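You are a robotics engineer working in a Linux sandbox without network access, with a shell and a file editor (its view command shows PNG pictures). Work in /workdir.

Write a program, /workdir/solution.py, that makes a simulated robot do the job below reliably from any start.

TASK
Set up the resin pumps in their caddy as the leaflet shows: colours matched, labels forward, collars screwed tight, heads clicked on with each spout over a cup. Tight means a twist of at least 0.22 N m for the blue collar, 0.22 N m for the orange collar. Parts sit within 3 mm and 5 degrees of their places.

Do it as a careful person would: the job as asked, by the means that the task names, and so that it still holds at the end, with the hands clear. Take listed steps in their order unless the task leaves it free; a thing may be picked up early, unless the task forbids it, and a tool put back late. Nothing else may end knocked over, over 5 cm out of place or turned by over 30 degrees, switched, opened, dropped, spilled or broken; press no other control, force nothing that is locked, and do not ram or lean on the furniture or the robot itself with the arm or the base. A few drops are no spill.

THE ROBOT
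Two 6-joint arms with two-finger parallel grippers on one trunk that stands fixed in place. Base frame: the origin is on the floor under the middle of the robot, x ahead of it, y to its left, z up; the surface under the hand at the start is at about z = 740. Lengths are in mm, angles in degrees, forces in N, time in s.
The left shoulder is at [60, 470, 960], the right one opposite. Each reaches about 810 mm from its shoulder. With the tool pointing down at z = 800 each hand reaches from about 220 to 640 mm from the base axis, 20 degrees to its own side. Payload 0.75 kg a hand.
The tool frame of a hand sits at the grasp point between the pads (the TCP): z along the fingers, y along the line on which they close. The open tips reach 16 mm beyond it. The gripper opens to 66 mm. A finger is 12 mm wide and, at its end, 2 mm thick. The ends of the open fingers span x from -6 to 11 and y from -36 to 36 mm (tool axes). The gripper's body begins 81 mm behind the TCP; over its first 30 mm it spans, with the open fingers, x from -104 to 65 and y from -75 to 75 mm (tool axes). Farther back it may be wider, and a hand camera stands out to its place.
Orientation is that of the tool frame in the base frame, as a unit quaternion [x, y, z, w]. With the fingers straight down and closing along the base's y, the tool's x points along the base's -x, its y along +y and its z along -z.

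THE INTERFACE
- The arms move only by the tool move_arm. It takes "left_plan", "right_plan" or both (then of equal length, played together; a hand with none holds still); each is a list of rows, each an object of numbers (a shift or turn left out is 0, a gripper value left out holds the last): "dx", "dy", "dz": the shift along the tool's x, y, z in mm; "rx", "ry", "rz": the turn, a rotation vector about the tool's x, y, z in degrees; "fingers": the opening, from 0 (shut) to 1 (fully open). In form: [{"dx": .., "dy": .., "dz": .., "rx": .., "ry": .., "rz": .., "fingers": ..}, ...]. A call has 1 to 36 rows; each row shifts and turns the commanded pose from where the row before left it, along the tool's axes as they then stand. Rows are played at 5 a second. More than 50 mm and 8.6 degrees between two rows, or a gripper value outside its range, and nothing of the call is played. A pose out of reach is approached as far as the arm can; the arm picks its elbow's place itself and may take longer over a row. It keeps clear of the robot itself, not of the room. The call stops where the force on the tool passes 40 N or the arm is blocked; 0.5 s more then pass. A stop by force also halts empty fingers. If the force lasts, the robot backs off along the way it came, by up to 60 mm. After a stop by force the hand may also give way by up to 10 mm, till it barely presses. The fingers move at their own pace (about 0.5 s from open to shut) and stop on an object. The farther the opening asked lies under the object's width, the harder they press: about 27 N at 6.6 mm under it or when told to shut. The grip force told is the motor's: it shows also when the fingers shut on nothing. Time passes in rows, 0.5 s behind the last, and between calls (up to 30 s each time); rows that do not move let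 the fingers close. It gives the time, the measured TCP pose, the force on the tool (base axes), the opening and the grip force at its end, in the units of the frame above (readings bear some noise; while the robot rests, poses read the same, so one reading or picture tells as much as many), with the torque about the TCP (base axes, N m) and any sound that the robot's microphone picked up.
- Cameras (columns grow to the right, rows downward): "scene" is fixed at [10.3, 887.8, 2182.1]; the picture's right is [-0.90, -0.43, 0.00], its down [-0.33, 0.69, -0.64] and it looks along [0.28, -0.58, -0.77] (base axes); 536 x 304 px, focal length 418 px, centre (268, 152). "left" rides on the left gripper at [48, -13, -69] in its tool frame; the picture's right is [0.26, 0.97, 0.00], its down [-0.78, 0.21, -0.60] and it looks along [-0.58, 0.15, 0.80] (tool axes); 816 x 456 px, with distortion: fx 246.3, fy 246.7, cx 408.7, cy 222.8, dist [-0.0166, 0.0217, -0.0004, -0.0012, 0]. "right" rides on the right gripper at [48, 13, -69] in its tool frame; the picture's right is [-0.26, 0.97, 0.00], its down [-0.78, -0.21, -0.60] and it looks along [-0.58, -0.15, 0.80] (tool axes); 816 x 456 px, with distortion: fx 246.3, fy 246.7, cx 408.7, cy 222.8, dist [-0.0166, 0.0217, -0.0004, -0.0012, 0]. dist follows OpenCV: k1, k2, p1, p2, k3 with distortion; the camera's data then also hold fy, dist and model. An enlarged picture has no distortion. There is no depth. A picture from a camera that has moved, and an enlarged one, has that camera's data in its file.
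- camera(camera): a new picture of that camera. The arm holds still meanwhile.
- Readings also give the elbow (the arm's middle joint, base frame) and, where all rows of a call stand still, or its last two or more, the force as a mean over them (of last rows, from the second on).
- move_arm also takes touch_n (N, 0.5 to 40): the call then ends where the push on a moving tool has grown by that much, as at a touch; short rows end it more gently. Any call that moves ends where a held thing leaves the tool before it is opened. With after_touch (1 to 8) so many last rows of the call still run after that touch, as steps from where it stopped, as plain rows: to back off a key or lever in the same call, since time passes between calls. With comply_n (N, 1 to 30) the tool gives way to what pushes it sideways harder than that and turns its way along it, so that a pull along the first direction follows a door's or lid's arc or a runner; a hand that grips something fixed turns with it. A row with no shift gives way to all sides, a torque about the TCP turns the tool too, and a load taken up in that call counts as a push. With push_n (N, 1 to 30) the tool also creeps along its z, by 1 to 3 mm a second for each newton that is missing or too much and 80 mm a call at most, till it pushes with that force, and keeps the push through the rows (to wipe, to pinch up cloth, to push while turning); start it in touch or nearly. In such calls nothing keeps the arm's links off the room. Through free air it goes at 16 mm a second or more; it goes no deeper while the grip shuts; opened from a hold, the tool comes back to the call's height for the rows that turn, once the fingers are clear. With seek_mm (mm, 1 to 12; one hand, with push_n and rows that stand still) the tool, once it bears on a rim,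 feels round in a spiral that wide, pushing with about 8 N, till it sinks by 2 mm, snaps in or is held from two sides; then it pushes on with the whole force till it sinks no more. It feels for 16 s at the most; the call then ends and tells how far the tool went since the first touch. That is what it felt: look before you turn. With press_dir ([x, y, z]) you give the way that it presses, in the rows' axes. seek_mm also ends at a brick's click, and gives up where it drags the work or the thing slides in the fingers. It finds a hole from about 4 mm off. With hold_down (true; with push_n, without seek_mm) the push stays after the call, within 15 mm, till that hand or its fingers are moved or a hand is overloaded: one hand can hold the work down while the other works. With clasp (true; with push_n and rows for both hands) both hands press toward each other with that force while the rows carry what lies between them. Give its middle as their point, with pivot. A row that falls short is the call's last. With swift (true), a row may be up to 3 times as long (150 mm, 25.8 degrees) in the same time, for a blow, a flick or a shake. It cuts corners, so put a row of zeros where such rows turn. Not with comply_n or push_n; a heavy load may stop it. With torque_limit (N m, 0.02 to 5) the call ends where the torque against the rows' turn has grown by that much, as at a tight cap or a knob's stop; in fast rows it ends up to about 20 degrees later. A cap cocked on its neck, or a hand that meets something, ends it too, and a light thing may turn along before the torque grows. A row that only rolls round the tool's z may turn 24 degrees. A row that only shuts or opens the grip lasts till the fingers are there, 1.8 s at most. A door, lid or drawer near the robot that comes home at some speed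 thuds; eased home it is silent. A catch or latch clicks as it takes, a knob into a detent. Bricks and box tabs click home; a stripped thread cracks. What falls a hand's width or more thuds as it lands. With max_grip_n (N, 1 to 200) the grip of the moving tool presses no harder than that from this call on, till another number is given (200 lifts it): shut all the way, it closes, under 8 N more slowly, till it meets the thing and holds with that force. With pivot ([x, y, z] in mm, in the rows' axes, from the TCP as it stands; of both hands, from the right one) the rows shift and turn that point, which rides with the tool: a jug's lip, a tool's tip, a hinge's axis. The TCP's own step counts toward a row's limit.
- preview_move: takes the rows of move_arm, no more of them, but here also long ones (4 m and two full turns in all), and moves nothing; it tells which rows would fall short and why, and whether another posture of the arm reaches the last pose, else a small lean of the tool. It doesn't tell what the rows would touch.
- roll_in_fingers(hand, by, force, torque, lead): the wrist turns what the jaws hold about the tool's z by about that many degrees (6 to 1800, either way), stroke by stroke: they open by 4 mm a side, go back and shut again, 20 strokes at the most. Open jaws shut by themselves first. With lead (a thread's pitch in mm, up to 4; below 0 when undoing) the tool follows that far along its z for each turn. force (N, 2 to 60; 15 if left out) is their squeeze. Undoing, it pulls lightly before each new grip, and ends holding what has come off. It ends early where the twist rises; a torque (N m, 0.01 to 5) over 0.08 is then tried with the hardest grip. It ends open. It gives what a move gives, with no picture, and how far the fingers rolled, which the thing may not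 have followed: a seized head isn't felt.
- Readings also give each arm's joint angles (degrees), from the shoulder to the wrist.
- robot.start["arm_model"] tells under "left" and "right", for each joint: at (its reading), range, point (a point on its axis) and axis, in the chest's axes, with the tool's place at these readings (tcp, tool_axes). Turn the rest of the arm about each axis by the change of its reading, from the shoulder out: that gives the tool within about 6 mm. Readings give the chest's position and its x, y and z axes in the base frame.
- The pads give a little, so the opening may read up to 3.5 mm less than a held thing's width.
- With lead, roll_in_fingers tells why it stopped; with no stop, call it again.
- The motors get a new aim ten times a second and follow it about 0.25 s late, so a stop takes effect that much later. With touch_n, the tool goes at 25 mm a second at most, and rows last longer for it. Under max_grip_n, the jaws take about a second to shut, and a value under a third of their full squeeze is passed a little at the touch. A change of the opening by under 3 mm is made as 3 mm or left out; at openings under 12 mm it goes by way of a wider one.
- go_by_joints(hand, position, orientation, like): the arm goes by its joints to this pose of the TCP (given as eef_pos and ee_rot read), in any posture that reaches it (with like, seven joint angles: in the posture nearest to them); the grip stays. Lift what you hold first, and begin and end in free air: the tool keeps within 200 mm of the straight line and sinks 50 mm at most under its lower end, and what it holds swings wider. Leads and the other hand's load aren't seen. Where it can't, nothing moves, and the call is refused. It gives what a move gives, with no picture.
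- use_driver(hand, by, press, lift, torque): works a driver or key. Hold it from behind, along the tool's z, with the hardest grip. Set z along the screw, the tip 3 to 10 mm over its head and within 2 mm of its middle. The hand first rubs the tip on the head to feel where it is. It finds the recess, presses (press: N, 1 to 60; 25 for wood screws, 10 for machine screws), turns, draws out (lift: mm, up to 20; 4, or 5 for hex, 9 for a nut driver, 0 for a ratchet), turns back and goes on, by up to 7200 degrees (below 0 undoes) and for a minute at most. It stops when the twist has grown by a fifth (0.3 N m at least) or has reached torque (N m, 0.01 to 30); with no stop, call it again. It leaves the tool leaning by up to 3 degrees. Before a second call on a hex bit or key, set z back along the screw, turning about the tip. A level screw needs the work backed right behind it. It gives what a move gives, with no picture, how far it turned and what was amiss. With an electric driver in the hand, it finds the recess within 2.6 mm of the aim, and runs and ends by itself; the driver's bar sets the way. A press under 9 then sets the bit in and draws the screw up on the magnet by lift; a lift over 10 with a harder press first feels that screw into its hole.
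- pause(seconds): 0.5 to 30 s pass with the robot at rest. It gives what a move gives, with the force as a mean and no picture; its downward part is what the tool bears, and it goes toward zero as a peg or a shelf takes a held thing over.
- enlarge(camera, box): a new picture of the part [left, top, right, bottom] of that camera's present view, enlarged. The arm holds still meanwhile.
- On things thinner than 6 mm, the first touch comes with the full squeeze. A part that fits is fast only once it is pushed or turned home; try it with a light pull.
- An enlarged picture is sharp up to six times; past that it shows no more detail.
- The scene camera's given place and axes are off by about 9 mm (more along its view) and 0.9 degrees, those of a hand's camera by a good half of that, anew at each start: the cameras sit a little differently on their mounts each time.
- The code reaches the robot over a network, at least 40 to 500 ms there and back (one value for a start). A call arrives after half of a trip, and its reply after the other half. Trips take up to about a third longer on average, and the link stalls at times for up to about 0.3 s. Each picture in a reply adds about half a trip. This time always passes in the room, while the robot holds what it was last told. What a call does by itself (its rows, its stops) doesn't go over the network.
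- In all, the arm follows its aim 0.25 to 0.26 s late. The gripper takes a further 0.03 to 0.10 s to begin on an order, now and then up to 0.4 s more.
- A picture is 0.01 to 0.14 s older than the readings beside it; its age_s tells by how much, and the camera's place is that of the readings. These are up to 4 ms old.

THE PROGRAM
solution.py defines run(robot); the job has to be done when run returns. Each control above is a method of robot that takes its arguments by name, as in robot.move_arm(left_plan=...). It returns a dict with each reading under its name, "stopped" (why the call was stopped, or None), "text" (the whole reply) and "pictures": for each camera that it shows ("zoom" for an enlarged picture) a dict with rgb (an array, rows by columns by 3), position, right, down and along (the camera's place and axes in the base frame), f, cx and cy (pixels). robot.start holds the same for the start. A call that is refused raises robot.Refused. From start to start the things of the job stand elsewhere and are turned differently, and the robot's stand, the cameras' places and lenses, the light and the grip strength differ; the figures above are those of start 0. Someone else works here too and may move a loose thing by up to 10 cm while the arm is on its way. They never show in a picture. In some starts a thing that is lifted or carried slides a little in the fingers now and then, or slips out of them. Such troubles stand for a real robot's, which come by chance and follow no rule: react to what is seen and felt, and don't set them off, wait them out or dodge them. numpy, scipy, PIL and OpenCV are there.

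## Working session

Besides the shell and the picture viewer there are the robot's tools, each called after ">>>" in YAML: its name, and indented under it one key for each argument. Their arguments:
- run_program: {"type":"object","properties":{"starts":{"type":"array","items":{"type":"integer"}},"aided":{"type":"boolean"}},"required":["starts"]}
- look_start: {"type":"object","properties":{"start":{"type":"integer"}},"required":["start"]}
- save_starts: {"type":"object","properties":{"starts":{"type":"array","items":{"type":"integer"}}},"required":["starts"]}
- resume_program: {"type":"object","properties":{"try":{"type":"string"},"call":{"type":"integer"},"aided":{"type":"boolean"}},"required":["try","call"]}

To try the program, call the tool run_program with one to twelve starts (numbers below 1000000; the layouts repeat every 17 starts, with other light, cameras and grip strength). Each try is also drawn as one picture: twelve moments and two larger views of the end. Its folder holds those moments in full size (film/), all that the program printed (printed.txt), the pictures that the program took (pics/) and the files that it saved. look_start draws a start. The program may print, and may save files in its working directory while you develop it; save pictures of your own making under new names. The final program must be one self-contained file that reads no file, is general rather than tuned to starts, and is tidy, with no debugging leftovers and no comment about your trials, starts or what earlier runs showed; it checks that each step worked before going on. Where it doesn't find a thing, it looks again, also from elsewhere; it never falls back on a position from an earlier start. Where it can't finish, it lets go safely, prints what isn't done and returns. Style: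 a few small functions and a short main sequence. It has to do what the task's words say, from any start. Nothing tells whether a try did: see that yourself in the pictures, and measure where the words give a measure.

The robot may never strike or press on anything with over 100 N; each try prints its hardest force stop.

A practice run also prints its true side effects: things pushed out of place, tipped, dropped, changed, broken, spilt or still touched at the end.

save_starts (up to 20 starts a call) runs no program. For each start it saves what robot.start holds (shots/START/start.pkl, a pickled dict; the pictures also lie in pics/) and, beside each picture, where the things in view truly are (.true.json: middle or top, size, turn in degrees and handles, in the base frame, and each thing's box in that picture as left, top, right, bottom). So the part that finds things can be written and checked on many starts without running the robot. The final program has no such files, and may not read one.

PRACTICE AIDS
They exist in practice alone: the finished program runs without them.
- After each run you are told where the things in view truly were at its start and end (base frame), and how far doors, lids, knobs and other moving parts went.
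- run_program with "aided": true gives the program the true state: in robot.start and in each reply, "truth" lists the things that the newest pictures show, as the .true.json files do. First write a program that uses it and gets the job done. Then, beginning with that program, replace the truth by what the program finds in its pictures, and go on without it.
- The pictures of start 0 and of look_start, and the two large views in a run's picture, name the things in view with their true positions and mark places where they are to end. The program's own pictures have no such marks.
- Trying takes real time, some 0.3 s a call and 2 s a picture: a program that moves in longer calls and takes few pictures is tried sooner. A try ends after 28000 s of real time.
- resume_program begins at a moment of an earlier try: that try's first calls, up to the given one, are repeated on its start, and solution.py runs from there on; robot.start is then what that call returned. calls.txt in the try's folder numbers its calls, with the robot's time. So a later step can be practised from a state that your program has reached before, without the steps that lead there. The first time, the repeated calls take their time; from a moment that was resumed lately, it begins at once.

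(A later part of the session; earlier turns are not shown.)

>>> run_program:
  starts: [1701,1702,1703,1705,1708,1709,1712,1714,1715,1718,1722,1732]
  aided: true

```text
start 1701: the program ran to its end; ended at 1490 s after 850 calls; force stops 0; side effects: none; picture: runs/046_start1701/film.png
truly, at the start (base frame, mm): pump caddy middle [535.0, -86.0, 760.0], turned -87.0 degrees; square resin bottle middle [691.0, 128.0, 768.0], turned -94.0 degrees; blue pump middle [540.0, -423.0, 830.0], turned -98.0 degrees; dosing cup middle [372.0, 95.0, 756.0], turned 79.0 degrees; square hardener bottle middle [417.0, 208.0, 812.0], turned 36.0 degrees; orange pump middle [551.0, -344.0, 830.0], turned -98.0 degrees; dosing cup middle [494.0, 193.0, 769.0], turned 168.0 degrees; blue collar middle [495.0, -413.0, 757.0], turned -9.0 degrees; blue pump head middle [327.0, -396.0, 753.0], turned -77.0 degrees; orange collar middle [400.0, -319.0, 757.0], turned 132.0 degrees; orange pump head middle [398.0, -522.0, 752.0], turned -107.0 degrees; pump board middle [471.0, -373.0, 806.0], turned -98.0 degrees; bottle board middle [516.0, 150.0, 744.0], turned -91.0 degrees
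truly, at the end (base frame, mm): pump caddy middle [333.0, -75.0, 760.0], turned -180.0 degrees; square resin bottle middle [389.0, -103.0, 820.0], turned 180.0 degrees; dosing cup middle [391.0, -42.0, 777.0], turned 124.0 degrees; square hardener bottle middle [279.0, -103.0, 820.0], turned 180.0 degrees; dosing cup middle [280.0, -43.0, 777.0], turned 124.0 degrees; blue collar middle [389.0, -103.0, 880.0], turned -68.0 degrees; blue pump head middle [389.0, -76.0, 921.0], turned -180.0 degrees; orange collar middle [279.0, -103.0, 880.0], turned 128.0 degrees; orange pump head middle [278.0, -77.0, 921.0], turned -179.0 degrees; pump board middle [470.0, -373.0, 806.0], turned -98.0 degrees
All done.

start 1702: the program ran to its end; ended at 1423 s after 777 calls; force stops 0; side effects: none; picture: runs/046_start1702/film.png
truly, at the start (base frame, mm): pump caddy middle [625.0, -94.0, 760.0], turned -103.0 degrees; square resin bottle middle [670.0, 126.0, 812.0], turned 176.0 degrees; blue pump middle [642.0, -388.0, 830.0], turned -93.0 degrees; dosing cup middle [456.0, 58.0, 769.0], turned -93.0 degrees; square hardener bottle middle [610.0, 238.0, 812.0], turned -111.0 degrees; orange pump middle [647.0, -308.0, 830.0], turned -93.0 degrees; dosing cup middle [497.0, 142.0, 769.0], turned 81.0 degrees; blue collar middle [634.0, -446.0, 757.0], turned 133.0 degrees; blue pump head middle [501.0, -327.0, 758.0], turned -123.0 degrees; orange collar middle [458.0, -250.0, 754.0], turned -85.0 degrees; orange pump head middle [558.0, -413.0, 758.0], turned 108.0 degrees; bottle board middle [562.0, 154.0, 744.0], turned -90.0 degrees; pump board middle [570.0, -343.0, 806.0], turned -93.0 degrees
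truly, at the end (base frame, mm): pump caddy middle [339.0, -80.0, 760.0], turned 179.0 degrees; square resin bottle middle [394.0, -109.0, 820.0], turned 179.0 degrees; dosing cup middle [394.0, -48.0, 777.0], turned -148.0 degrees; square hardener bottle middle [284.0, -107.0, 820.0], turned 179.0 degrees; orange pump middle [284.0, -108.0, 842.0], turned -74.0 degrees; dosing cup middle [286.0, -46.0, 777.0], turned 46.0 degrees; blue collar middle [394.0, -109.0, 880.0], turned 144.0 degrees; blue pump head middle [395.0, -83.0, 921.0], turned 178.0 degrees; orange collar middle [284.0, -107.0, 880.0], turned 3.0 degrees; orange pump head middle [285.0, -82.0, 921.0], turned 179.0 degrees; pump board middle [569.0, -343.0, 806.0], turned -94.0 degrees
All done.

start 1703: the program ran to its end; ended at 1479 s after 820 calls; force stops 1, the hardest at 40 N; side effects: none; picture: runs/046_start1703/film.png
truly, at the start (base frame, mm): pump caddy middle [537.0, -101.0, 760.0], turned -89.0 degrees; square resin bottle middle [479.0, 187.0, 812.0], turned 87.0 degrees; blue pump middle [598.0, -381.0, 830.0], turned -86.0 degrees; dosing cup middle [462.0, 64.0, 769.0], turned -40.0 degrees; square hardener bottle middle [619.0, 232.0, 812.0], turned 50.0 degrees; orange pump middle [594.0, -301.0, 830.0], turned -86.0 degrees; dosing cup middle [371.0, 195.0, 756.0], turned 50.0 degrees; blue collar middle [421.0, -449.0, 754.0], turned -71.0 degrees; blue pump head middle [501.0, -381.0, 760.0], turned -71.0 degrees; orange collar middle [514.0, -271.0, 757.0], turned -67.0 degrees; orange pump head middle [496.0, -408.0, 771.0], turned 94.0 degrees; pump board middle [521.0, -346.0, 806.0], turned -86.0 degrees; bottle board middle [507.0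, 154.0, 744.0], turned -97.0 degrees; leaflet middle [774.0, -50.0, 873.0], turned -85.0 degrees
truly, at the end (base frame, mm): pump caddy middle [329.0, -89.0, 760.0], turned -172.0 degrees; square resin bottle middle [388.0, -110.0, 820.0], turned -173.0 degrees; dosing cup middle [379.0, -47.0, 777.0], turned -100.0 degrees; square hardener bottle middle [278.0, -124.0, 820.0], turned -173.0 degrees; orange pump middle [279.0, -125.0, 842.0], turned -69.0 degrees; dosing cup middle [273.0, -63.0, 777.0], turned 101.0 degrees; blue collar middle [388.0, -110.0, 880.0], turned -44.0 degrees; blue pump head middle [384.0, -84.0, 921.0], turned -171.0 degrees; orange collar middle [278.0, -124.0, 880.0], turned -153.0 degrees; orange pump head middle [276.0, -99.0, 921.0], turned -174.0 degrees; pump board middle [532.0, -345.0, 806.0], turned -86.0 degrees
the orange bottle has slipped out of the fingers
All done.

start 1705: the program ran to its end; ended at 1526 s after 845 calls; force stops 0; side effects: none; picture: runs/046_start1705/film.png
truly, at the start (base frame, mm): pump caddy middle [518.0, -95.0, 760.0], turned -90.0 degrees; square resin bottle middle [664.0, 181.0, 768.0], turned -8.0 degrees; blue pump middle [570.0, -397.0, 830.0], turned -88.0 degrees; dosing cup middle [460.0, 142.0, 769.0], turned 104.0 degrees; square hardener bottle middle [470.0, 252.0, 812.0], turned -117.0 degrees; orange pump middle [568.0, -317.0, 830.0], turned -88.0 degrees; dosing cup middle [563.0, 91.0, 769.0], turned 45.0 degrees; blue collar middle [520.0, -268.0, 757.0], turned -35.0 degrees; blue pump head middle [379.0, -377.0, 752.0], turned 174.0 degrees; orange collar middle [609.0, -450.0, 754.0], turned 21.0 degrees; orange pump head middle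 [441.0, -512.0, 752.0], turned -67.0 degrees; bottle board middle [467.0, 161.0, 744.0], turned -71.0 degrees; pump board middle [494.0, -359.0, 806.0], turned -88.0 degrees
truly, at the end (base frame, mm): pump caddy middle [341.0, -75.0, 760.0], turned 180.0 degrees; square resin bottle middle [396.0, -103.0, 820.0], turned 180.0 degrees; blue pump middle [396.0, -103.0, 842.0], turned -61.0 degrees; dosing cup middle [397.0, -43.0, 777.0], turned 108.0 degrees; square hardener bottle middle [286.0, -103.0, 820.0], turned -179.0 degrees; orange pump middle [286.0, -103.0, 842.0], turned -62.0 degrees; dosing cup middle [286.0, -43.0, 777.0], turned 15.0 degrees; blue collar middle [396.0, -103.0, 880.0], turned 136.0 degrees; blue pump head middle [396.0, -77.0, 921.0], turned 179.0 degrees; orange collar middle [286.0, -103.0, 880.0], turned 88.0 degrees; orange pump head middle [286.0, -77.0, 921.0], turned 179.0 degrees; pump board middle [494.0, -359.0, 806.0], turned -88.0 degrees
the orange head is not where it was
the fingers did not get hold of the orange head
All done.

start 1708: the program ran to its end; ended at 1710 s after 872 calls; force stops 0; side effects: none; picture: runs/046_start1708/film.png
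truly, at the start (base frame, mm): pump caddy middle [518.0, -95.0, 760.0], turned -90.0 degrees; square resin bottle middle [599.0, 62.0, 812.0], turned 75.0 degrees; blue pump middle [587.0, -401.0, 830.0], turned -91.0 degrees; dosing cup middle [472.0, 66.0, 769.0], turned -104.0 degrees; square hardener bottle middle [531.0, 345.0, 768.0], turned -89.0 degrees; orange pump middle [589.0, -321.0, 830.0], turned -91.0 degrees; dosing cup middle [371.0, 257.0, 756.0], turned -96.0 degrees; blue collar middle [406.0, -361.0, 757.0], turned -135.0 degrees; blue pump head middle [514.0, -355.0, 768.0], turned -118.0 degrees; orange collar middle [465.0, -261.0, 757.0], turned 126.0 degrees; orange pump head middle [427.0, -524.0, 752.0], turned 102.0 degrees; pump board middle [513.0, -360.0, 806.0], turned -91.0 degrees; bottle board middle [518.0, 150.0, 744.0], turned -90.0 degrees
truly, at the end (base frame, mm): pump caddy middle [328.0, -82.0, 760.0], turned -177.0 degrees; square resin bottle middle [384.0, -107.0, 820.0], turned -178.0 degrees; dosing cup middle [382.0, -47.0, 777.0], turned -159.0 degrees; square hardener bottle middle [275.0, -113.0, 820.0], turned -178.0 degrees; dosing cup middle [270.0, -52.0, 777.0], turned 19.0 degrees; blue collar middle [384.0, -107.0, 880.0], turned -39.0 degrees; blue pump head middle [383.0, -82.0, 921.0], turned -178.0 degrees; orange collar middle [275.0, -113.0, 880.0], turned 134.0 degrees; orange pump head middle [273.0, -87.0, 921.0], turned -177.0 degrees; pump board middle [512.0, -360.0, 806.0], turned -91.0 degrees
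All done.

start 1709: the program ran to its end; ended at 1357 s after 744 calls; force stops 0; side effects: none; picture: runs/046_start1709/film.png
truly, at the start (base frame, mm): pump caddy middle [584.0, -39.0, 760.0], turned 20.0 degrees; square resin bottle middle [550.0, 172.0, 812.0], turned 172.0 degrees; blue pump middle [632.0, -344.0, 830.0], turned -97.0 degrees; dosing cup middle [442.0, 242.0, 756.0], turned 117.0 degrees; square hardener bottle middle [651.0, 312.0, 809.0], turned -133.0 degrees; orange pump middle [641.0, -265.0, 830.0], turned -97.0 degrees; dosing cup middle [523.0, 307.0, 769.0], turned -54.0 degrees; blue collar middle [466.0, -394.0, 754.0], turned -111.0 degrees; blue pump head middle [535.0, -278.0, 771.0], turned 83.0 degrees; orange collar middle [462.0, -236.0, 757.0], turned 99.0 degrees; orange pump head middle [500.0, -330.0, 758.0], turned -127.0 degrees; bottle board middle [584.0, 201.0, 744.0], turned -100.0 degrees; pump board middle [562.0, -296.0, 806.0], turned -97.0 degrees
truly, at the end (base frame, mm): pump caddy middle [335.0, -72.0, 760.0], turned -178.0 degrees; square resin bottle middle [391.0, -98.0, 820.0], turned -178.0 degrees; dosing cup middle [389.0, -36.0, 777.0], turned -109.0 degrees; square hardener bottle middle [281.0, -101.0, 820.0], turned -179.0 degrees; orange pump middle [281.0, -101.0, 842.0], turned -86.0 degrees; dosing cup middle [280.0, -38.0, 777.0], turned -131.0 degrees; blue collar middle [391.0, -98.0, 880.0], turned -88.0 degrees; blue pump head middle [390.0, -72.0, 921.0], turned -177.0 degrees; orange collar middle [281.0, -101.0, 880.0], turned 1.0 degrees; orange pump head middle [280.0, -75.0, 921.0], turned -178.0 degrees; pump board middle [561.0, -308.0,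 806.0], turned -93.0 degrees
All done.

start 1712: the program ran to its end; ended at 1402 s after 706 calls; force stops 0; side effects: none; picture: runs/046_start1712/film.png
truly, at the start (base frame, mm): pump caddy middle [535.0, -36.0, 760.0], turned -26.0 degrees; square resin bottle middle [582.0, 136.0, 812.0], turned -72.0 degrees; blue pump middle [616.0, -315.0, 830.0], turned -90.0 degrees; dosing cup middle [378.0, 155.0, 756.0], turned 98.0 degrees; square hardener bottle middle [642.0, 384.0, 768.0], turned -25.0 degrees; orange pump middle [616.0, -235.0, 830.0], turned -90.0 degrees; dosing cup middle [500.0, 252.0, 769.0], turned 73.0 degrees; blue collar middle [551.0, -210.0, 757.0], turned -90.0 degrees; blue pump head middle [513.0, -260.0, 771.0], turned 90.0 degrees; orange collar middle [460.0, -204.0, 757.0], turned -122.0 degrees; orange pump head middle [525.0, -361.0, 753.0], turned 148.0 degrees; bottle board middle [518.0, 200.0, 744.0], turned -90.0 degrees; pump board middle [541.0, -275.0, 806.0], turned -90.0 degrees
truly, at the end (base frame, mm): pump caddy middle [318.0, -82.0, 760.0], turned -178.0 degrees; square resin bottle middle [374.0, -109.0, 820.0], turned -179.0 degrees; dosing cup middle [372.0, -47.0, 777.0], turned -180.0 degrees; square hardener bottle middle [263.0, -111.0, 820.0], turned -178.0 degrees; dosing cup middle [262.0, -51.0, 777.0], turned 30.0 degrees; blue collar middle [374.0, -109.0, 880.0], turned 68.0 degrees; blue pump head middle [374.0, -82.0, 921.0], turned -180.0 degrees; orange collar middle [263.0, -111.0, 880.0], turned -65.0 degrees; orange pump head middle [262.0, -86.0, 921.0], turned -178.0 degrees; pump board middle [537.0, -285.0, 806.0], turned -88.0 degrees; bottle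 board middle [518.0, 200.0, 744.0], turned -90.0 degrees
All done.

start 1714: the program ran to its end; ended at 1500 s after 903 calls; force stops 0; side effects: none; picture: runs/046_start1714/film.png
truly, at the start (base frame, mm): pump caddy middle [564.0, -98.0, 760.0], turned -110.0 degrees; square resin bottle middle [593.0, 120.0, 812.0], turned -13.0 degrees; blue pump middle [605.0, -387.0, 830.0], turned -81.0 degrees; dosing cup middle [407.0, 82.0, 769.0], turned -62.0 degrees; square hardener bottle middle [603.0, 245.0, 812.0], turned 53.0 degrees; orange pump middle [593.0, -308.0, 830.0], turned -81.0 degrees; dosing cup middle [499.0, 251.0, 769.0], turned 75.0 degrees; blue collar middle [545.0, -366.0, 757.0], turned 169.0 degrees; blue pump head middle [619.0, -442.0, 753.0], turned 125.0 degrees; orange collar middle [456.0, -304.0, 757.0], turned -81.0 degrees; orange pump head middle [463.0, -448.0, 758.0], turned -112.0 degrees; bottle board middle [505.0, 156.0, 744.0], turned -88.0 degrees; pump board middle [525.0, -359.0, 806.0], turned -81.0 degrees
truly, at the end (base frame, mm): pump caddy middle [333.0, -88.0, 760.0], turned -176.0 degrees; square resin bottle middle [390.0, -112.0, 820.0], turned -178.0 degrees; dosing cup middle [388.0, -51.0, 777.0], turned -73.0 degrees; square hardener bottle middle [280.0, -119.0, 820.0], turned -177.0 degrees; dosing cup middle [277.0, -59.0, 777.0], turned 34.0 degrees; blue collar middle [390.0, -112.0, 880.0], turned 157.0 degrees; blue pump head middle [389.0, -86.0, 920.0], turned -176.0 degrees; orange collar middle [280.0, -119.0, 880.0], turned -139.0 degrees; orange pump head middle [278.0, -93.0, 921.0], turned -177.0 degrees; pump board middle [525.0, -359.0, 806.0],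 turned -81.0 degrees
the blue bottle has slipped out of the fingers
the fingers did not get hold of the blue bottle
the right arm cannot go straight there
All done.

start 1715: the program ran to its end; ended at 1520 s after 792 calls; force stops 0; side effects: none; picture: runs/046_start1715/film.png
truly, at the start (base frame, mm): pump caddy middle [517.0, -94.0, 760.0], turned -91.0 degrees; square resin bottle middle [668.0, 106.0, 791.0], turned -91.0 degrees; blue pump middle [603.0, -383.0, 830.0], turned -90.0 degrees; dosing cup middle [484.0, 243.0, 769.0], turned -18.0 degrees; square hardener bottle middle [614.0, 188.0, 812.0], turned -86.0 degrees; orange pump middle [602.0, -303.0, 830.0], turned -90.0 degrees; dosing cup middle [531.0, 63.0, 769.0], turned -89.0 degrees; blue collar middle [635.0, -234.0, 753.0], turned -159.0 degrees; blue pump head middle [357.0, -311.0, 752.0], turned 144.0 degrees; orange collar middle [592.0, -436.0, 757.0], turned 109.0 degrees; orange pump head middle [505.0, -456.0, 752.0], turned 31.0 degrees; bottle board middle [505.0, 146.0, 744.0], turned -88.0 degrees; pump board middle [528.0, -343.0, 806.0], turned -90.0 degrees
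truly, at the end (base frame, mm): pump caddy middle [327.0, -74.0, 760.0], turned -178.0 degrees; square resin bottle middle [383.0, -100.0, 820.0], turned -178.0 degrees; dosing cup middle [270.0, -41.0, 777.0], turned -88.0 degrees; square hardener bottle middle [273.0, -104.0, 820.0], turned -179.0 degrees; dosing cup middle [381.0, -38.0, 777.0], turned -102.0 degrees; blue collar middle [383.0, -100.0, 880.0], turned -65.0 degrees; blue pump head middle [384.0, -74.0, 921.0], turned 180.0 degrees; orange collar middle [273.0, -104.0, 880.0], turned 157.0 degrees; orange pump head middle [274.0, -78.0, 921.0], turned -180.0 degrees; pump board middle [531.0, -343.0, 806.0], turned -88.0 degrees
All done.

start 1718: the program ran to its end; ended at 1570 s after 812 calls; force stops 0; side effects: none; picture: runs/046_start1718/film.png
truly, at the start (base frame, mm): pump caddy middle [535.0, -86.0, 760.0], turned -87.0 degrees; square resin bottle middle [691.0, 128.0, 768.0], turned -94.0 degrees; blue pump middle [540.0, -423.0, 830.0], turned -98.0 degrees; dosing cup middle [372.0, 95.0, 756.0], turned 79.0 degrees; square hardener bottle middle [417.0, 208.0, 812.0], turned 36.0 degrees; orange pump middle [551.0, -344.0, 830.0], turned -98.0 degrees; dosing cup middle [494.0, 193.0, 769.0], turned 168.0 degrees; blue collar middle [495.0, -413.0, 757.0], turned -9.0 degrees; blue pump head middle [327.0, -396.0, 753.0], turned -77.0 degrees; orange collar middle [400.0, -319.0, 757.0], turned 132.0 degrees; orange pump head middle [398.0, -522.0, 752.0], turned -107.0 degrees; pump board middle [471.0, -373.0, 806.0], turned -98.0 degrees; bottle board middle [516.0, 150.0, 744.0], turned -91.0 degrees
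truly, at the end (base frame, mm): pump caddy middle [333.0, -75.0, 760.0], turned -179.0 degrees; square resin bottle middle [388.0, -103.0, 820.0], turned 180.0 degrees; dosing cup middle [389.0, -42.0, 777.0], turned 150.0 degrees; square hardener bottle middle [278.0, -104.0, 820.0], turned -180.0 degrees; dosing cup middle [277.0, -42.0, 777.0], turned 78.0 degrees; blue collar middle [388.0, -103.0, 880.0], turned -52.0 degrees; blue pump head middle [389.0, -76.0, 921.0], turned 179.0 degrees; orange collar middle [278.0, -104.0, 880.0], turned 44.0 degrees; orange pump head middle [279.0, -77.0, 921.0], turned 180.0 degrees; pump board middle [471.0, -373.0, 806.0], turned -98.0 degrees
the fingers did not get hold of the orange head
All done.

start 1722: the program ran to its end; ended at 1457 s after 824 calls; force stops 0; side effects: none; picture: runs/046_start1722/film.png
truly, at the start (base frame, mm): pump caddy middle [518.0, -95.0, 760.0], turned -90.0 degrees; square resin bottle middle [664.0, 181.0, 768.0], turned -8.0 degrees; blue pump middle [570.0, -397.0, 830.0], turned -88.0 degrees; dosing cup middle [460.0, 142.0, 769.0], turned 104.0 degrees; square hardener bottle middle [470.0, 252.0, 812.0], turned -117.0 degrees; orange pump middle [568.0, -317.0, 830.0], turned -88.0 degrees; dosing cup middle [563.0, 91.0, 769.0], turned 45.0 degrees; blue collar middle [520.0, -268.0, 757.0], turned -35.0 degrees; blue pump head middle [379.0, -377.0, 752.0], turned 174.0 degrees; orange pump head middle [441.0, -512.0, 752.0], turned -67.0 degrees; bottle board middle [467.0, 161.0, 744.0], turned -71.0 degrees; pump board middle [494.0, -359.0, 806.0], turned -88.0 degrees
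truly, at the end (base frame, mm): pump caddy middle [335.0, -74.0, 760.0], turned 180.0 degrees; square resin bottle middle [390.0, -102.0, 820.0], turned 179.0 degrees; blue pump middle [390.0, -101.0, 842.0], turned -65.0 degrees; dosing cup middle [390.0, -40.0, 777.0], turned 22.0 degrees; square hardener bottle middle [280.0, -101.0, 820.0], turned 179.0 degrees; dosing cup middle [281.0, -41.0, 777.0], turned -1.0 degrees; blue collar middle [390.0, -102.0, 880.0], turned -44.0 degrees; blue pump head middle [390.0, -75.0, 921.0], turned 178.0 degrees; orange collar middle [280.0, -101.0, 880.0], turned 89.0 degrees; orange pump head middle [281.0, -75.0, 921.0], turned 179.0 degrees; pump board middle [493.0, -360.0, 806.0], turned -88.0 degrees
the orange cup cannot be set down as it is held
All done.

start 1732: the program ran to its end; ended at 1468 s after 828 calls; force stops 0; side effects: none; picture: runs/046_start1732/film.png
truly, at the start (base frame, mm): pump caddy middle [517.0, -94.0, 760.0], turned -91.0 degrees; square resin bottle middle [668.0, 106.0, 791.0], turned -91.0 degrees; blue pump middle [603.0, -383.0, 830.0], turned -90.0 degrees; dosing cup middle [484.0, 243.0, 769.0], turned -18.0 degrees; square hardener bottle middle [614.0, 188.0, 812.0], turned -86.0 degrees; orange pump middle [602.0, -303.0, 830.0], turned -90.0 degrees; dosing cup middle [531.0, 63.0, 769.0], turned -89.0 degrees; blue collar middle [635.0, -234.0, 753.0], turned -159.0 degrees; blue pump head middle [357.0, -311.0, 752.0], turned 144.0 degrees; orange collar middle [592.0, -436.0, 757.0], turned 109.0 degrees; orange pump head middle [505.0, -456.0, 752.0], turned 31.0 degrees; pump board middle [528.0, -343.0, 806.0], turned -90.0 degrees
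truly, at the end (base frame, mm): pump caddy middle [319.0, -75.0, 760.0], turned -179.0 degrees; square resin bottle middle [375.0, -103.0, 820.0], turned 180.0 degrees; dosing cup middle [483.0, 244.0, 769.0], turned -19.0 degrees; square hardener bottle middle [264.0, -104.0, 820.0], turned 179.0 degrees; orange pump middle [264.0, -104.0, 842.0], turned -61.0 degrees; dosing cup middle [529.0, 64.0, 769.0], turned -89.0 degrees; blue collar middle [375.0, -103.0, 880.0], turned -13.0 degrees; blue pump head middle [374.0, -77.0, 921.0], turned -180.0 degrees; orange collar middle [264.0, -104.0, 880.0], turned 129.0 degrees; pump board middle [532.0, -356.0, 806.0], turned -88.0 degrees
the orange head is not where it was
cannot find the orange head
cannot find the orange head
cannot find the orange head
Not done: orange head clicked on, cup under the blue spout, cup under the orange spout, last look
```

```bash
cd /workdir; grep -n -E "!!|orange head" runs/046_start1732/log.txt | cut -c1-170 | tail -40; cat src/g_look.py
```

```text
1182:[571 t1049] >> refit  orange head
1188:[574 t1056] >> refit  orange head
1189:[574 t1056]   fused orange head q 0.89 seen 0.86 chi 0 err [2.7 2.3 0.3] tilt 91/92 yaw -43/-63
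1191:[574 t1056] !! hand_over the orange head is not where it was
1192:[574 t1056] !! install the orange head is not where it was
1196:[575 t1059] !! set_down the orange head cannot be set down as it is held
1198:[575 t1059] !! set_down the orange head cannot be set down as it is held
1200:[575 t1059] !! set_down the orange head cannot be set down as it is held
1202:[575 t1059] !! set_down the orange head cannot be set down as it is held
1204:[575 t1059] !! set_down the orange head cannot be set down as it is held
1206:[575 t1059] !! set_down the orange head cannot be set down as it is held
1208:[575 t1059] !! set_down the orange head cannot be set down as it is held
1210:[575 t1059] !! set_down the orange head cannot be set down as it is held
1212:[575 t1059] !! set_down the orange head cannot be set down as it is held
1214:[575 t1059] !! set_down the orange head cannot be set down as it is held
1216:[575 t1059] !! set_down the orange head cannot be set down as it is held
1218:[575 t1059] !! set_down the orange head cannot be set down as it is held
1220:[575 t1059] !! set_down the orange head cannot be set down as it is held
1222:[575 t1059] !! set_down the orange head cannot be set down as it is held
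1224:[575 t1059] !! set_down the orange head cannot be set down as it is held
1226:[575 t1059] !! set_down the orange head cannot be set down as it is held
1228:[575 t1059] !! set_down the orange head cannot be set down as it is held
1230:[575 t1059] !! set_down the orange head cannot be set down as it is held
1232:[575 t1059] !! set_down the orange head cannot be set down as it is held
1234:[575 t1059] !! set_down the orange head cannot be set down as it is held
1238:[577 t1062] >> install orange head orange
1239:[577 t1062] >> locate orange head 1
1243:[580 t1072] >> refit  orange head
1248:[583 t1076] >> refit  orange head
1253:[586 t1080] >> refit  orange head
1424:[667 t1210] !! locate cannot find the orange head
1425:[667 t1210] !! install cannot find the orange head
1427:[667 t1210] >> install orange head orange
1428:[667 t1210] >> locate orange head 1
1597:[747 t1338] !! locate cannot find the orange head
1598:[747 t1338] !! install cannot find the orange head
1600:[747 t1338] >> install orange head orange
1601:[747 t1338] >> locate orange head 1
1770:[827 t1466] !! locate cannot find the orange head
1771:[827 t1466] !! install cannot find the orange head
# ---------------------------------------------------------------- looking

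SEARCH_SPOTS = [(540, -70), (480, -330), (500, 160), (440, -480), (630, 200), (610, -400), (400, 280),
                (330, -80), (300, -320), (300, 150), (650, 50), (640, -200), (560, 380), (300, -520), (580, -560)]
LOOSE = ("bottle", "collar", "head", "cup")


def by_nearness(point):
    return sorted(world.arms, key=lambda arm: norm(arm.shoulder - point))


def make_way(arm):
    """Takes the other arm aside, unless it holds something."""
    if not arm.other().held:
        try:
            park(arm.other())
        except Trouble:
            if not arm.held:
                park(arm)
                park(arm.other())


def look(arms, target, *wishes):
    """Brings the camera that is best placed to look at a target, the first arm's if it is about as good; gives that arm."""
    choices = [(cost + 2.5 * rank, q, arm) for rank, arm in enumerate(arms) for cost, q in viewpoints(arm, target, *wishes)]
    if not choices:
        raise Trouble("no camera can get a view")
    _, q, arm = min(choices, key=lambda choice: choice[0])
    make_way(arm)
    go(arm, q, FULL_OPENING)
    return arm


def find_fingers(arm):
    """Learns how the camera sits on its mount from where the fingers show."""
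    picture = photograph(arm, carry(arm.pose(), combos((-25, 25), (-55, 55), (-25, 25)).T))
    starts = arm.pose() @ shift(*arm.mount[:3, :3] @ combos((-6, 0, 6), (-6, 0, 6), (-15, -5, 5, 15)))
    fit = max((Fit(picture, arm.hand, T, np.diag(spread(3, 0.4) ** 2)) for T in starts), key=lambda fit: fit.contrast)
    if fit.quality > 0.7:
        world.fuse(fit.residual, fit.noise)
    return fit.quality > 0.7


def confirm(picture, thing):
    """Tells whether a thing shows where it is believed to be, and learns what the picture tells of it."""
    found = track(picture, thing)
    if found:
        set_label(thing, thing.labels + read_label(picture, thing, thing.pose()))
    return found


def refit(picture, thing):
    """Finds a thing that has slid or tipped a little from where it is believed to be."""
    changes, pivot = np.vstack([np.zeros(6), np.diag(spread(7, 18)), -np.diag(spread(7, 18))]), thing.pivot()
    if thing.parent in world.arms:
        changes = np.vstack([changes, np.outer((-50, -40, -30, -9, 9, 30, 40, 50), np.eye(6)[4])])
    starts = [thing.pose() @ pivot @ twist(change) @ inv(pivot) for change in changes]
    fit = max((Fit(picture, thing, T, thing.covariance(spread(4, 7))) for T in starts), key=lambda fit: fit.quality)
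    if fit.quality < GOOD_FIT + 0.12 or match(picture, thing, fit.T)[0] < 0.3:
        return False
    thing.put(fit.T, spread(6, 8), thing.parent)
    world.fuse(fit.residual, fit.noise)
    return True


def recognise(arm, thing):
    """Looks at a thing from where the arm stands, and round about if it has moved; tells whether it was found."""
    picture = photograph(arm, thing.marks(100, 12))
    if confirm(picture, thing) or thing.kind in LIES and refit(picture, thing):
        return True
    fit = discover(photograph(arm, thing.marks(100, 110)), thing, thing.middle())
    if fit:
        adopt(fit)
    return bool(fit) and confirm(photograph(arm, thing.marks(100, 12)), thing)


def view(thing, slant, directions, arms=None):
    """Looks at a thing from another direction than those listed and adds it to them; tells whether it was found."""
    arm = look(arms or by_nearness(thing.middle()), thing.middle(), 130 + thing.radius, slant, directions, thing)
    directions.append(thing.middle() - arm.camera.pose()[:3, 3])
    return recognise(arm, thing)


def scan(spot, things, slant):
    """Looks over the table round a spot for these things; gives places where their colours show unexplained."""
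    arm = look(by_nearness(spot), spot, 330, slant)
    picture = photograph(arm, spot + combos((-150, 150), (-150, 150), (0, 90)).T)
    for thing in world.all("caddy", "rack", "board"):
        if thing.known:
            track(picture, thing)
    for thing in things:
        fit = not thing.known and discover(picture, thing)
        if fit:
            adopt(fit)
            confirm(picture, thing)
    return [lead for thing in things if not thing.known for lead in likely_spots(picture, thing)[:1]]


def search(*things, near=None, count=40):
    """Looks over the table, from one place after another and closer at what may be them, till these things are found."""
    spots = [np.array([*spot, TABLE + 10]) for spot in SEARCH_SPOTS]
    if near is not None:
        spots = sorted(spots + [np.r_[near[:2], TABLE + 10]], key=lambda spot: norm(spot - near))
    agenda, followed = [(spot, slant) for slant in (15, 45) for spot in spots], []
    for _ in range(count):
        if agenda and not all(thing.known for thing in things):
            spot, slant = agenda.pop(0)
            with contextlib.suppress(Trouble):
                for lead in scan(spot, things, slant):
                    tried = sum(norm(lead - other) < 70 for other in followed)
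                    if tried < 2:
                        followed.append(lead)
                        agenda.insert(1 + 3 * tried, (lead, 20 + 25 * tried))
    missing = [str(thing) for thing in things if not thing.known]
    if missing:
        raise Trouble("cannot find the " + ", ".join(missing))


def sight(thing, views, arms):
    """Looks at a thing till it has been seen from so many sides; tells whether it was seen at all."""
    directions, found = [], 0
    for slant in (15, 45, 35, 25, 50)[:views + 2]:
        found += found < views and view(thing, slant, directions, arms)
    return found > 0


def locate(thing, views=2, arms=None):
    """Makes sure where a thing is; if it is gone, looks where it may have dropped into, and then everywhere."""
    if thing.known and sight(thing, views, arms):
        return
    if thing.fast:
        raise Trouble(f"cannot make out the {thing}")
    last = thing.middle() if thing.middle()[2] > TABLE else None
    for base, local in thing.seats.items():
        thing.put(base.pose() @ local, spread(3, 3), base)
        if sight(thing, views, arms):
            return
    for _ in range(3):
        thing.known = False
        search(thing, near=last)
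        if sight(thing, views, arms):
            return
    thing.known = False
    raise Trouble(f"cannot make out the {thing}")


def find_leaflet(leaflet):
    for y in (-100, 0, -200):
        if not leaflet.known:
            spot = np.array([740, y, TABLE + 60])
            arm = look(world.arms[::-1], spot, 470, 55, [(0.3, 1, -0.7), (0.3, -1, -0.7)])
            place_leaflet(leaflet, photograph(arm, spot + combos((-150, 300), (-400, 400), (-60, 260)).T))


def find_rack():
    rack = world.one("rack")
    locate(rack, 1)
    rack.shape(rack_pieces())
    for pump in world.all("pump"):
        pump.seats[rack] = shift(*RACK_HOLE[pump.colour])
        pump.put(rack.pose() @ pump.seats[rack], spread(1.5, 1.5))


def check_loose_things():
    for thing in sorted(world.all(*LOOSE), key=lambda thing: thing.middle()[1]):
        locate(thing, 1)


def survey():
    """Finds everything on the table, and learns the errors of both arms from the caddy."""
    for arm in world.arms:
        park(arm)
        for y in (350, 250, 150):
            if find_fingers(arm):
                break
            look([arm], np.array([300, y * arm.side, TABLE]), 330, 10)
    for arm in world.arms[::-1]:
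        locate(world.one("caddy"), 4, [arm])
    find_rack()
    find_leaflet(world.one("leaflet"))
    search(*world.all(*LOOSE))
    with contextlib.suppress(Trouble):
        search(world.one("board"), near=world.all("bottle")[0].middle(), count=5)
    check_loose_things()
```

View /workdir/runs/046_start1732/film.png

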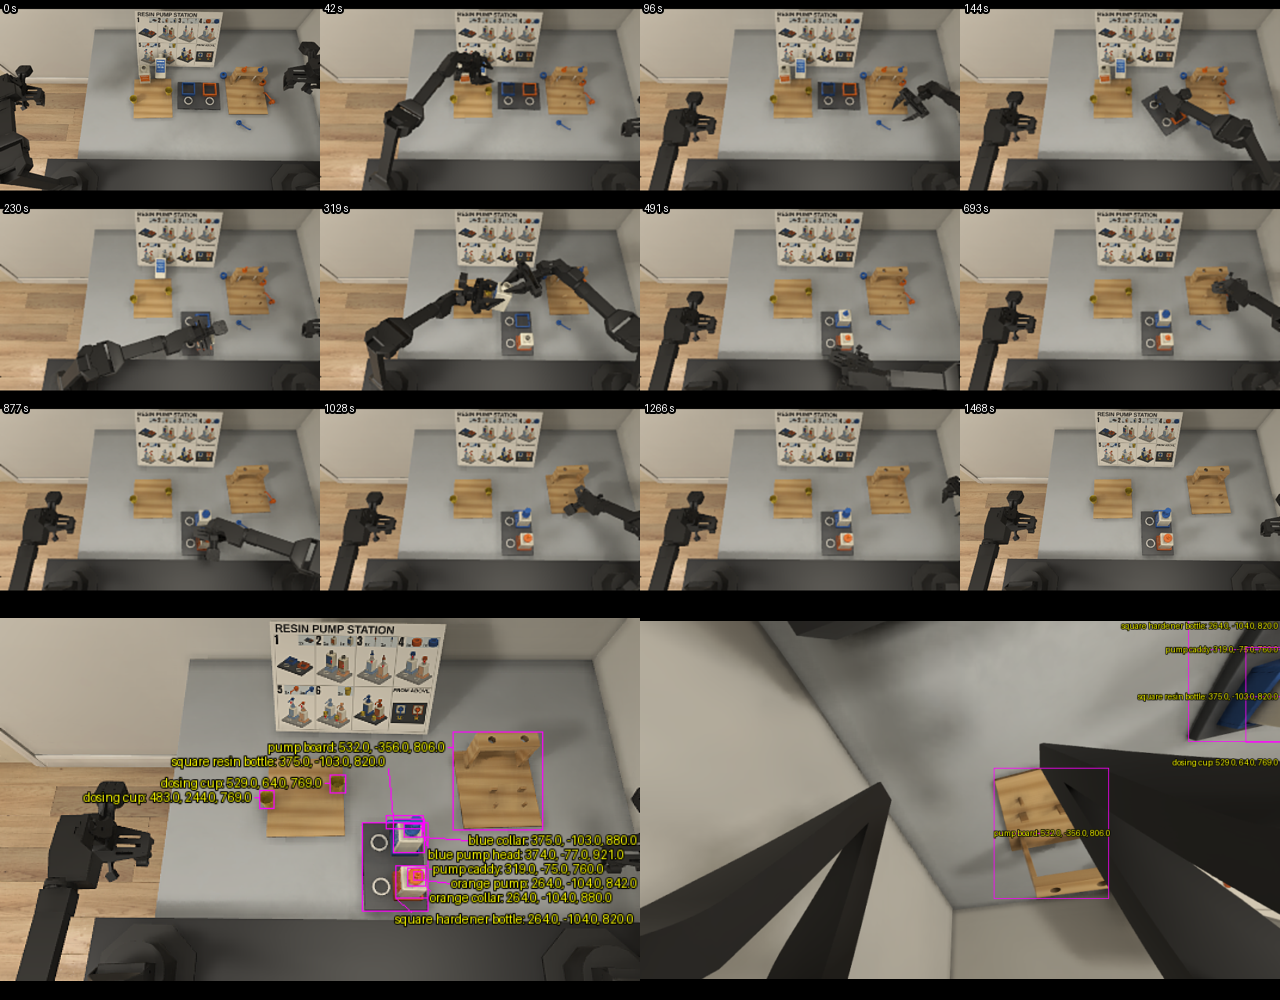

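```bash
cd /workdir; sed -n '1160,1196p;1234,1256p' runs/046_start1732/log.txt | cut -c1-200; sed -n '1,400p' src/h_grip.py
```

```text
[559 t1030] PIC 167 right f 795
[559 t1030]   fused orange head q 0.91 seen 1.00 chi 1 err [ 4.8  3.8 -0.3] tilt 89/90 yaw 27/28
[559 t1030] << settle 1.5
[560 t1032]     move_arm right 5 {} [486.0, -456.4, 767.3] F [-6.8, 0.1, 6.8] w 36.7  
[561 t1033]     move_arm right 3 {} [487.7, -456.8, 767.2] F [-6.1, 1.4, 9.5] w 36.4  
[562 t1034]     move_arm right 3 {} [488.1, -457.2, 767.1] F [-3.5, 2.3, 13.4] w 36.4  
[563 t1035]     move_arm right 3 {} [488.0, -457.1, 766.9] F [-2.0, 3.0, 17.1] w 36.7  
[563 t1035] << settle 3.6
[563 t1035]       fine [-1.7 -0.9 -2.1] z 763.3
[564 t1036]     move_arm right 3 {} [487.7, -457.4, 767.0] F [-2.0, 1.2, 14.7] w 37.2  
[564 t1036]       fine [-1.5 -0.7 -2.2] z 763.5
[565 t1037]     move_arm right 3 {} [487.5, -457.5, 767.1] F [1.0, 1.5, 15.0] w 37.5  
[565 t1037]       fine [-1.4 -0.6 -2.2] z 763.6
[566 t1038]     move_arm right 3 {} [486.9, -457.7, 767.2] F [2.5, 1.5, 14.1] w 38.1  
[567 t1040]     move_arm right 2 {'max_grip_n': 200} [484.5, -458.0, 764.2] F [2.6, 2.1, 10.8] w 15.1  
[568 t1042]     move_arm right 7 {} [475.3, -462.8, 793.2] F [6.5, 2.4, -6.2] w 14.8  
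[569 t1042] PIC 168 right f 608
[569 t1042] >> refit  orange head
[569 t1042] << refit 0
[569 t1042] >> hand_over right  26.0
[570 t1049]     move_arm right 26 {} [336.2, -73.5, 1023.0] F [2.5, 1.1, -5.0] w 14.8  
[571 t1049] PIC 169 right f 608
[571 t1049] >> refit  orange head
[571 t1049] << refit 0
[572 t1055]     move_arm left 22 {} [370.3, -15.8, 1052.2] F [-9.8, 8.4, -2.4] w 44.2  
[573 t1056]     move_arm left 4 {} [366.5, -15.1, 1055.2] F [10.8, -9.2, 1.7] w 44.2  
[573 t1056] << settle 2.1
[574 t1056] PIC 170 left f 540
[574 t1056] >> refit  orange head
[574 t1056]   fused orange head q 0.89 seen 0.86 chi 0 err [2.7 2.3 0.3] tilt 91/92 yaw -43/-63
[574 t1056] << refit 1
[574 t1056] !! hand_over the orange head is not where it was
[574 t1056] !! install the orange head is not where it was
[574 t1056] >> recover
[575 t1059]     move_arm right 5 {} [336.4, -73.0, 1062.0] F [-0.2, 0.4, -5.3] w 14.8  
[575 t1059] >> set_down right 
[575 t1059] !! set_down the orange head cannot be set down as it is held
[575 t1059] !! set_down the orange head cannot be set down as it is held
[575 t1059] >> let_go right 35.1
[576 t1060]     move_arm right 2 {} [336.2, -73.2, 1062.9] F [1.4, 0.7, -3.4] w 35.0  heard: thud
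[577 t1062]     move_arm right 6 {} [341.5, -115.8, 1078.9] F [6.8, 5.0, -0.3] w 35.0  
[577 t1062] >> install orange head orange
[577 t1062] >> locate orange head 1
[578 t1067]     move_arm left 22 {} [270.5, 476.0, 992.6] F [5.2, -0.2, 1.9] w 44.2  
[579 t1072]     move_arm right 22 {} [297.6, -86.4, 1184.2] F [-2.7, -7.0, -6.6] w 65.8  
[580 t1072] PIC 171 right f 936
[580 t1072] >> refit  orange head
[580 t1072] << refit 0
[581 t1072] PIC 172 right f 411
[582 t1076]     move_arm right 9 {} [361.8, -133.2, 1169.1] F [-2.2, -0.5, 0.5] w 65.8  
[583 t1076] PIC 173 right f 1059
[583 t1076] >> refit  orange head
[583 t1076] << refit 0
[584 t1076] PIC 174 right f 322
[585 t1080]     move_arm right 15 {} [248.9, -38.6, 1155.0] F [-0.3, -11.3, -4.7] w 65.8  
[586 t1080] PIC 175 right f 714
[586 t1080] >> refit  orange head
[586 t1080] << refit 0
[587 t1080] PIC 176 right f 369
[587 t1080] >> scan   15
# ---------------------------------------------------------------- choosing grips

# Where each kind may be pinched: height on its axis, width, step between the headings that suit, and a cost.
GRIP_SITES = {"bottle": [(119, 27.4, 15, 0.0), (80, 56, 90, 1.0), (55, 56, 90, 1.0)],
              "pump": [(9, 14, 15, 0.0), (27, 8, 15, 0.3)],
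              "collar": [(10, 35.7, 15, 0.0)],
              "head": [(19, 26, 15, 0.0), (2, 17, 15, 0.5)],
              "cup": [(31, 35, 15, 0.0), (16, 32, 15, 0.5)]}
SQUEEZE = {"caddy": 200, "bottle": 200, "pump": 200, "collar": 200, "head": 200, "cup": 6}
HEADINGS = np.arange(0, 360, 15)
BACK_OFF = 45.0


def opening_for(width):
    return min(width + 20, FULL_OPENING)


def depth_inside(pieces, points):
    """How deep the deepest of the points lies in the pieces; below 0 if all are outside."""
    return max(-(points @ piece.planes[:, :3].T + piece.planes[:, 3]).max(1).min() for piece in pieces)


class Grips:
    """Tool poses in a thing's frame, by heading about its axis and by kind of grip, with widths and costs."""

    def __init__(self, poses, widths, costs=0.0, headings=HEADINGS):
        self.poses = turn("z", headings)[:, None] @ poses
        self.widths, self.costs = np.array(widths), costs + np.zeros(self.poses.shape[:2])

    def one(self, grip):
        return self.poses[grip], self.widths[grip[1]]


@functools.cache
def grips_on(thing):
    """The grips in which the fingers touch nothing of the thing but the place they pinch."""
    kinds = [(*site, lean, short) for site in GRIP_SITES[thing.kind] for lean in range(-180, 180, 10) for short in (0, 5, 10)]
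    height, width, step, cost, lean, short = np.transpose(kinds)
    grips = Grips(shift(z=height) @ turn("y", 180 + lean) @ shift(z=-short), width, cost + (short / 10) ** 2)
    if thing.kind == "cup":  # its tilt doesn't show to a camera that is level with its rim
        eye = (grips.poses @ world.arms[0].mount)[..., 2, 3]
        grips.costs += 1.5 * ramp(np.abs(eye - thing.corners[:, 2].max()), 16, 8)
    hands = {width: hand_pieces(1, width + 5) + hand_pieces(-1, width + 5)[4:5] for width in set(width)}
    period = (SYMMETRY[thing.kind] or 15) // 15
    for heading, kind in itertools.product(range(period), range(len(kinds))):
        if HEADINGS[heading] % step[kind] or depth_inside(hands[width[kind]], carry(inv(grips.poses[heading, kind]), thing.cloud)) > -1.6:
            grips.costs[heading::period, kind] = np.inf
    return grips


class Options:
    """What it costs one arm to take a thing at pose T, or to leave it there, with each of the grips."""

    def __init__(self, arm, thing, T, rise, grips=None, padding=PADDING):
        self.arm, self.grips = arm, grips or grips_on(thing)
        self.room = Room(arm, thing, arm.other().hand, padding=padding)
        self.costs, self.checked = self.grips.costs.copy(), set()
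        self.q, usable = np.zeros((3, *self.costs.shape, 6)), np.isfinite(self.costs)
        tool = T @ self.grips.poses[usable]
        self.q[:, usable], cost = postures(arm, tool @ shift(z=-BACK_OFF), tool, shift(z=rise) @ tool)
        self.costs[usable] += cost
        self.dangles = dangles(thing, self.grips.poses[0])
        if thing.kind == "bottle":
            self.costs[usable] += 6 * ramp(norm((tool[:, :3, 3] - carry(T, BOTTLE_WEIGHT))[:, :2], axis=1), 15, 55)

    def check(self, grip):
        """Adds to a grip's cost for want of clearance; tells whether that was done before."""
        if grip in self.checked:
            return True
        self.checked.add(grip)
        back, at, up = self.q[:, grip[0], grip[1]]
        opening = opening_for(self.grips.widths[grip[1]])
        gap = self.room.clearance(at, opening, limit=16)
        if gap > 4:
            gap = min(gap, self.room.clearance(np.array([back, (back + at) / 2, (at + up) / 2, up]), opening, limit=16).min())
        self.costs[grip] += 3 * ramp(gap, 16, 4) ** 2 if gap > 4 else np.inf
        return False

    def ranked(self):
        """The usable grips, the cheapest first."""
        given = np.zeros(self.costs.shape)
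        while np.isfinite((self.costs + given).min()):
            grip = np.unravel_index((self.costs + given).argmin(), given.shape)
            if self.check(grip):
                given[grip] = np.inf
                yield grip


def detour(options, a, b):
    """What it costs to carry the thing between postures: more if the wrist bends over, or if a bottle would swing."""
    a, b = np.broadcast_arrays(a, b)
    cost = np.nan_to_num(ramp(travel(a, b), 90, 270) + 2.5 * (a[..., 4] * b[..., 4] < 0))
    risky = options.dangles & (np.abs(a[..., 4] * b[..., 4]) > 0)
    if risky.any():
        between = np.linspace(a[risky], b[risky], 5)[1:-1]
        axes = np.broadcast_to(options.grips.poses[..., 2, :3], a[..., :3].shape)[risky]
        cost[risky] += 4 * ~np.all(np.abs(levelled(options.arm, between, axes) - between) < 60, axis=(0, 2))
    return cost


def best_pair(take, leave, extra):
    """The cheapest grip for both taking and leaving a thing, given the extra cost of each heading it may end in."""
    turns = np.flatnonzero(np.isfinite(extra))
    ahead = (turns[:, None] + np.arange(len(HEADINGS))) % len(HEADINGS)
    extra = extra[turns, None, None] + detour(take, take.q[2], leave.q[2][ahead])
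    while len(turns):
        totals = take.costs + leave.costs[ahead] + extra
        index, heading, kind = np.unravel_index(totals.argmin(), totals.shape)
        if not np.isfinite(totals.min()):
            break
        if take.check((heading, kind)) and leave.check((ahead[index, heading], kind)):
            return totals.min(), (heading, kind)
    return np.inf, None


@functools.cache
def swept_hand(side, width):
    """The pieces of a hand as it closes on this width, and points on them."""
    pairs = zip(hand_pieces(side, width), hand_pieces(side, opening_for(width)))
    pieces = [Piece(np.vstack([shut.corners, wide.corners]), shut.colour) for shut, wide in pairs]
    return pieces, np.vstack([piece.skin(4 if piece.colour == "finger" else 16) for piece in pieces])


def hand_gap(giver, first, second):
    """How far apart two hands stay that hold one thing; each grip is a pose and a width."""
    pieces, points = swept_hand(giver.side, first[1])[0], swept_hand(-giver.side, second[1])[1]
    points = carry(inv(first[0]) @ second[0], points)
    fingers = [piece for piece in pieces if piece.colour == "finger"]
    return min(-depth_inside(fingers, points), -depth_inside([p for p in pieces if p not in fingers], points) - 6)


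def best_handover(take, leave, extra):
    """The cheapest pair of grips for one hand to take a thing and the other to leave it: cost and both grips."""
    firsts, ends = list(itertools.islice(take.ranked(), 250)), list(itertools.islice(leave.ranked(), 250))
    seconds = {}
    for (heading, kind), turned in itertools.product(ends, np.flatnonzero(np.isfinite(extra))):
        grip = ((heading - turned) % len(HEADINGS), kind)
        seconds[grip] = min(seconds.get(grip, np.inf), leave.costs[heading, kind] + extra[turned])
    best = (np.inf, None, None)
    if firsts and seconds:
        ways = take.grips.poses[tuple(np.transpose(firsts))][:, :3, 2], leave.grips.poses[tuple(np.transpose(list(seconds)))][:, :3, 2]
        facing = angle_between(ways[0][:, None], ways[1])
        costs = np.add.outer([take.costs[grip] for grip in firsts], list(seconds.values())) + 6 * ramp(facing, 130, 60) ** 2
        for i, j in zip(*np.unravel_index(np.argsort(costs, axis=None)[:4000], costs.shape)):
            if costs[i, j] >= best[0]:
                break
            first, second = firsts[i], list(seconds)[j]
            gap = hand_gap(take.arm, take.grips.one(first), leave.grips.one(second))
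            if gap > 3 and costs[i, j] + 2 * ramp(gap, 9, 3) < best[0]:
                best = (costs[i, j] + 2 * ramp(gap, 9, 3), first, second)
    return best


# ---------------------------------------------------------------- planning a transfer

REST_SPOTS = [(245, 55), (250, 120), (330, 70), (490, -90), (260, -220), (260, 220), (270, -320), (520, -160)]
LIFT = {"bottle": 45, "pump": 135, "collar": 40, "head": 40, "cup": 30}
PUMP_HEIGHTS = (140, 128, 106, 26)


class Place:
    """Where a thing is to go: a pose on a base (None for the table), and the extra cost of each heading.

    The heights are those above it at which to stop and look; below the last but 10 mm, the fit gets tight.
    """

    def __init__(self, thing, base, local, heights, extra=None):
        self.thing, self.base, self.local, self.heights, self.extra = thing, base, local, heights, extra
        if extra is None:
            self.extra = np.where((HEADINGS == 0) | (SYMMETRY[thing.kind] == 0), 0, np.inf)

    def pose(self):
        return self.base.pose() @ self.local if self.base else self.local

    def options(self):
        return [Options(arm, self.thing, self.pose(), self.heights[0]) for arm in world.arms]


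def rest_places(thing, goal=None):
    """Free places where the thing can stand, each costed by the way on from there to a goal."""
    if thing.kind == "pump":
        places = [(world.one("rack"), shift(*RACK_HOLE[thing.colour]), PUMP_HEIGHTS)]
    else:
        room, radius = Room(world.arms[0], thing, world.arms[1].hand), norm(thing.corners[:, :2], axis=1).max()
        places = [(None, shift(*spot, TABLE), (30, 10)) for spot in REST_SPOTS
                  if room.tree.query((*spot, TABLE + 10))[0] > radius + 12]
    for where in places:
        place = Place(thing, *where, np.full(len(HEADINGS), 3.0))
        for turned in range(len(HEADINGS) if goal else 0):
            extra = np.roll(goal.extra, turned)
            place.extra[turned] += min(best_pair(*pair, extra)[0] for pair in zip(goal.options, place.options))
        yield place


def plan_transfer(thing, goal, padding):
    """The best first leg towards a place: its cost, the first hand's options and grip, the second hand's grip or None, and its end."""
    takes = [Options(arm, thing, thing.pose(), LIFT[thing.kind], padding=padding) for arm in world.arms]
    plans = [(np.inf, None, None, None, None)]

    def carrying(place):
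        for take, leave in zip(takes, place.options):
            cost, grip = best_pair(take, leave, place.extra)
            plans.append((cost, take, grip, None, place))

    def passing(place):
        for take, leave in zip(takes, place.options[::-1]):
            cost, grip, second = best_handover(take, leave, place.extra)
            plans.append((cost + 6, take, grip, second, place))

    def least():
        return min(plans, key=lambda plan: plan[0])

    if goal:
        carrying(goal)
    if least()[0] > 4.5:
        rests = [place for place in rest_places(thing, goal) if norm(place.pose()[:3, 3] - thing.pose()[:3, 3]) > 30]
        for place in rests:
            carrying(place)
        if least()[0] > 8 and goal:
            passing(goal)
        for place in sorted(rests, key=lambda place: place.extra.min())[:3]:
            if least()[0] > 8 + place.extra.min():
                passing(place)
    return least()


def meeting(giver, thing, grip):
    """The postures in which one hand offers the thing and the other waits short of this grip on it."""
    turns = np.zeros((1500, 4, 4)) + np.eye(4)
    turns[:, :3, :3] = Rotation.random(len(turns), random_state=0).as_matrix()
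    spots = np.random.default_rng(0).uniform((280, -70, 960), (400, 70, 1050), (len(turns), 3))
    poses, taker, back = shift(*spots.T) @ turns, giver.other(), shift(z=-BACK_OFF)
    giving, first = postures(giver, poses @ inv(thing.local), poses @ inv(thing.local) @ back)
    taking, second = postures(taker, poses @ grip @ back, poses @ grip)
    apart = (giver.links(giving[0])[3] - taker.links(taking[1])[3])[:, 1, 3] * giver.side
    cost = first + second + 4 * ramp(apart, 300, 100) + travel(giving[0], giver.joints()) / 100
    if thing.kind == "bottle":
        cost += angle_between(poses[:, :3, 2], UP) / 15
    rooms = Room(giver, taker.hand), Room(taker, giver.hand, thing)
    for k in np.argsort(cost)[:np.isfinite(cost).sum()]:
        if (rooms[0].clearance(giving[:, k], giver.opening, load_points(thing, thing.local)).min() > 25
                and rooms[1].clearance(taking[:, k], FULL_OPENING).min() > 25):
            return giving[0, k], taking[0, k]
    raise Trouble(f"the hands cannot meet over the {thing}")
```

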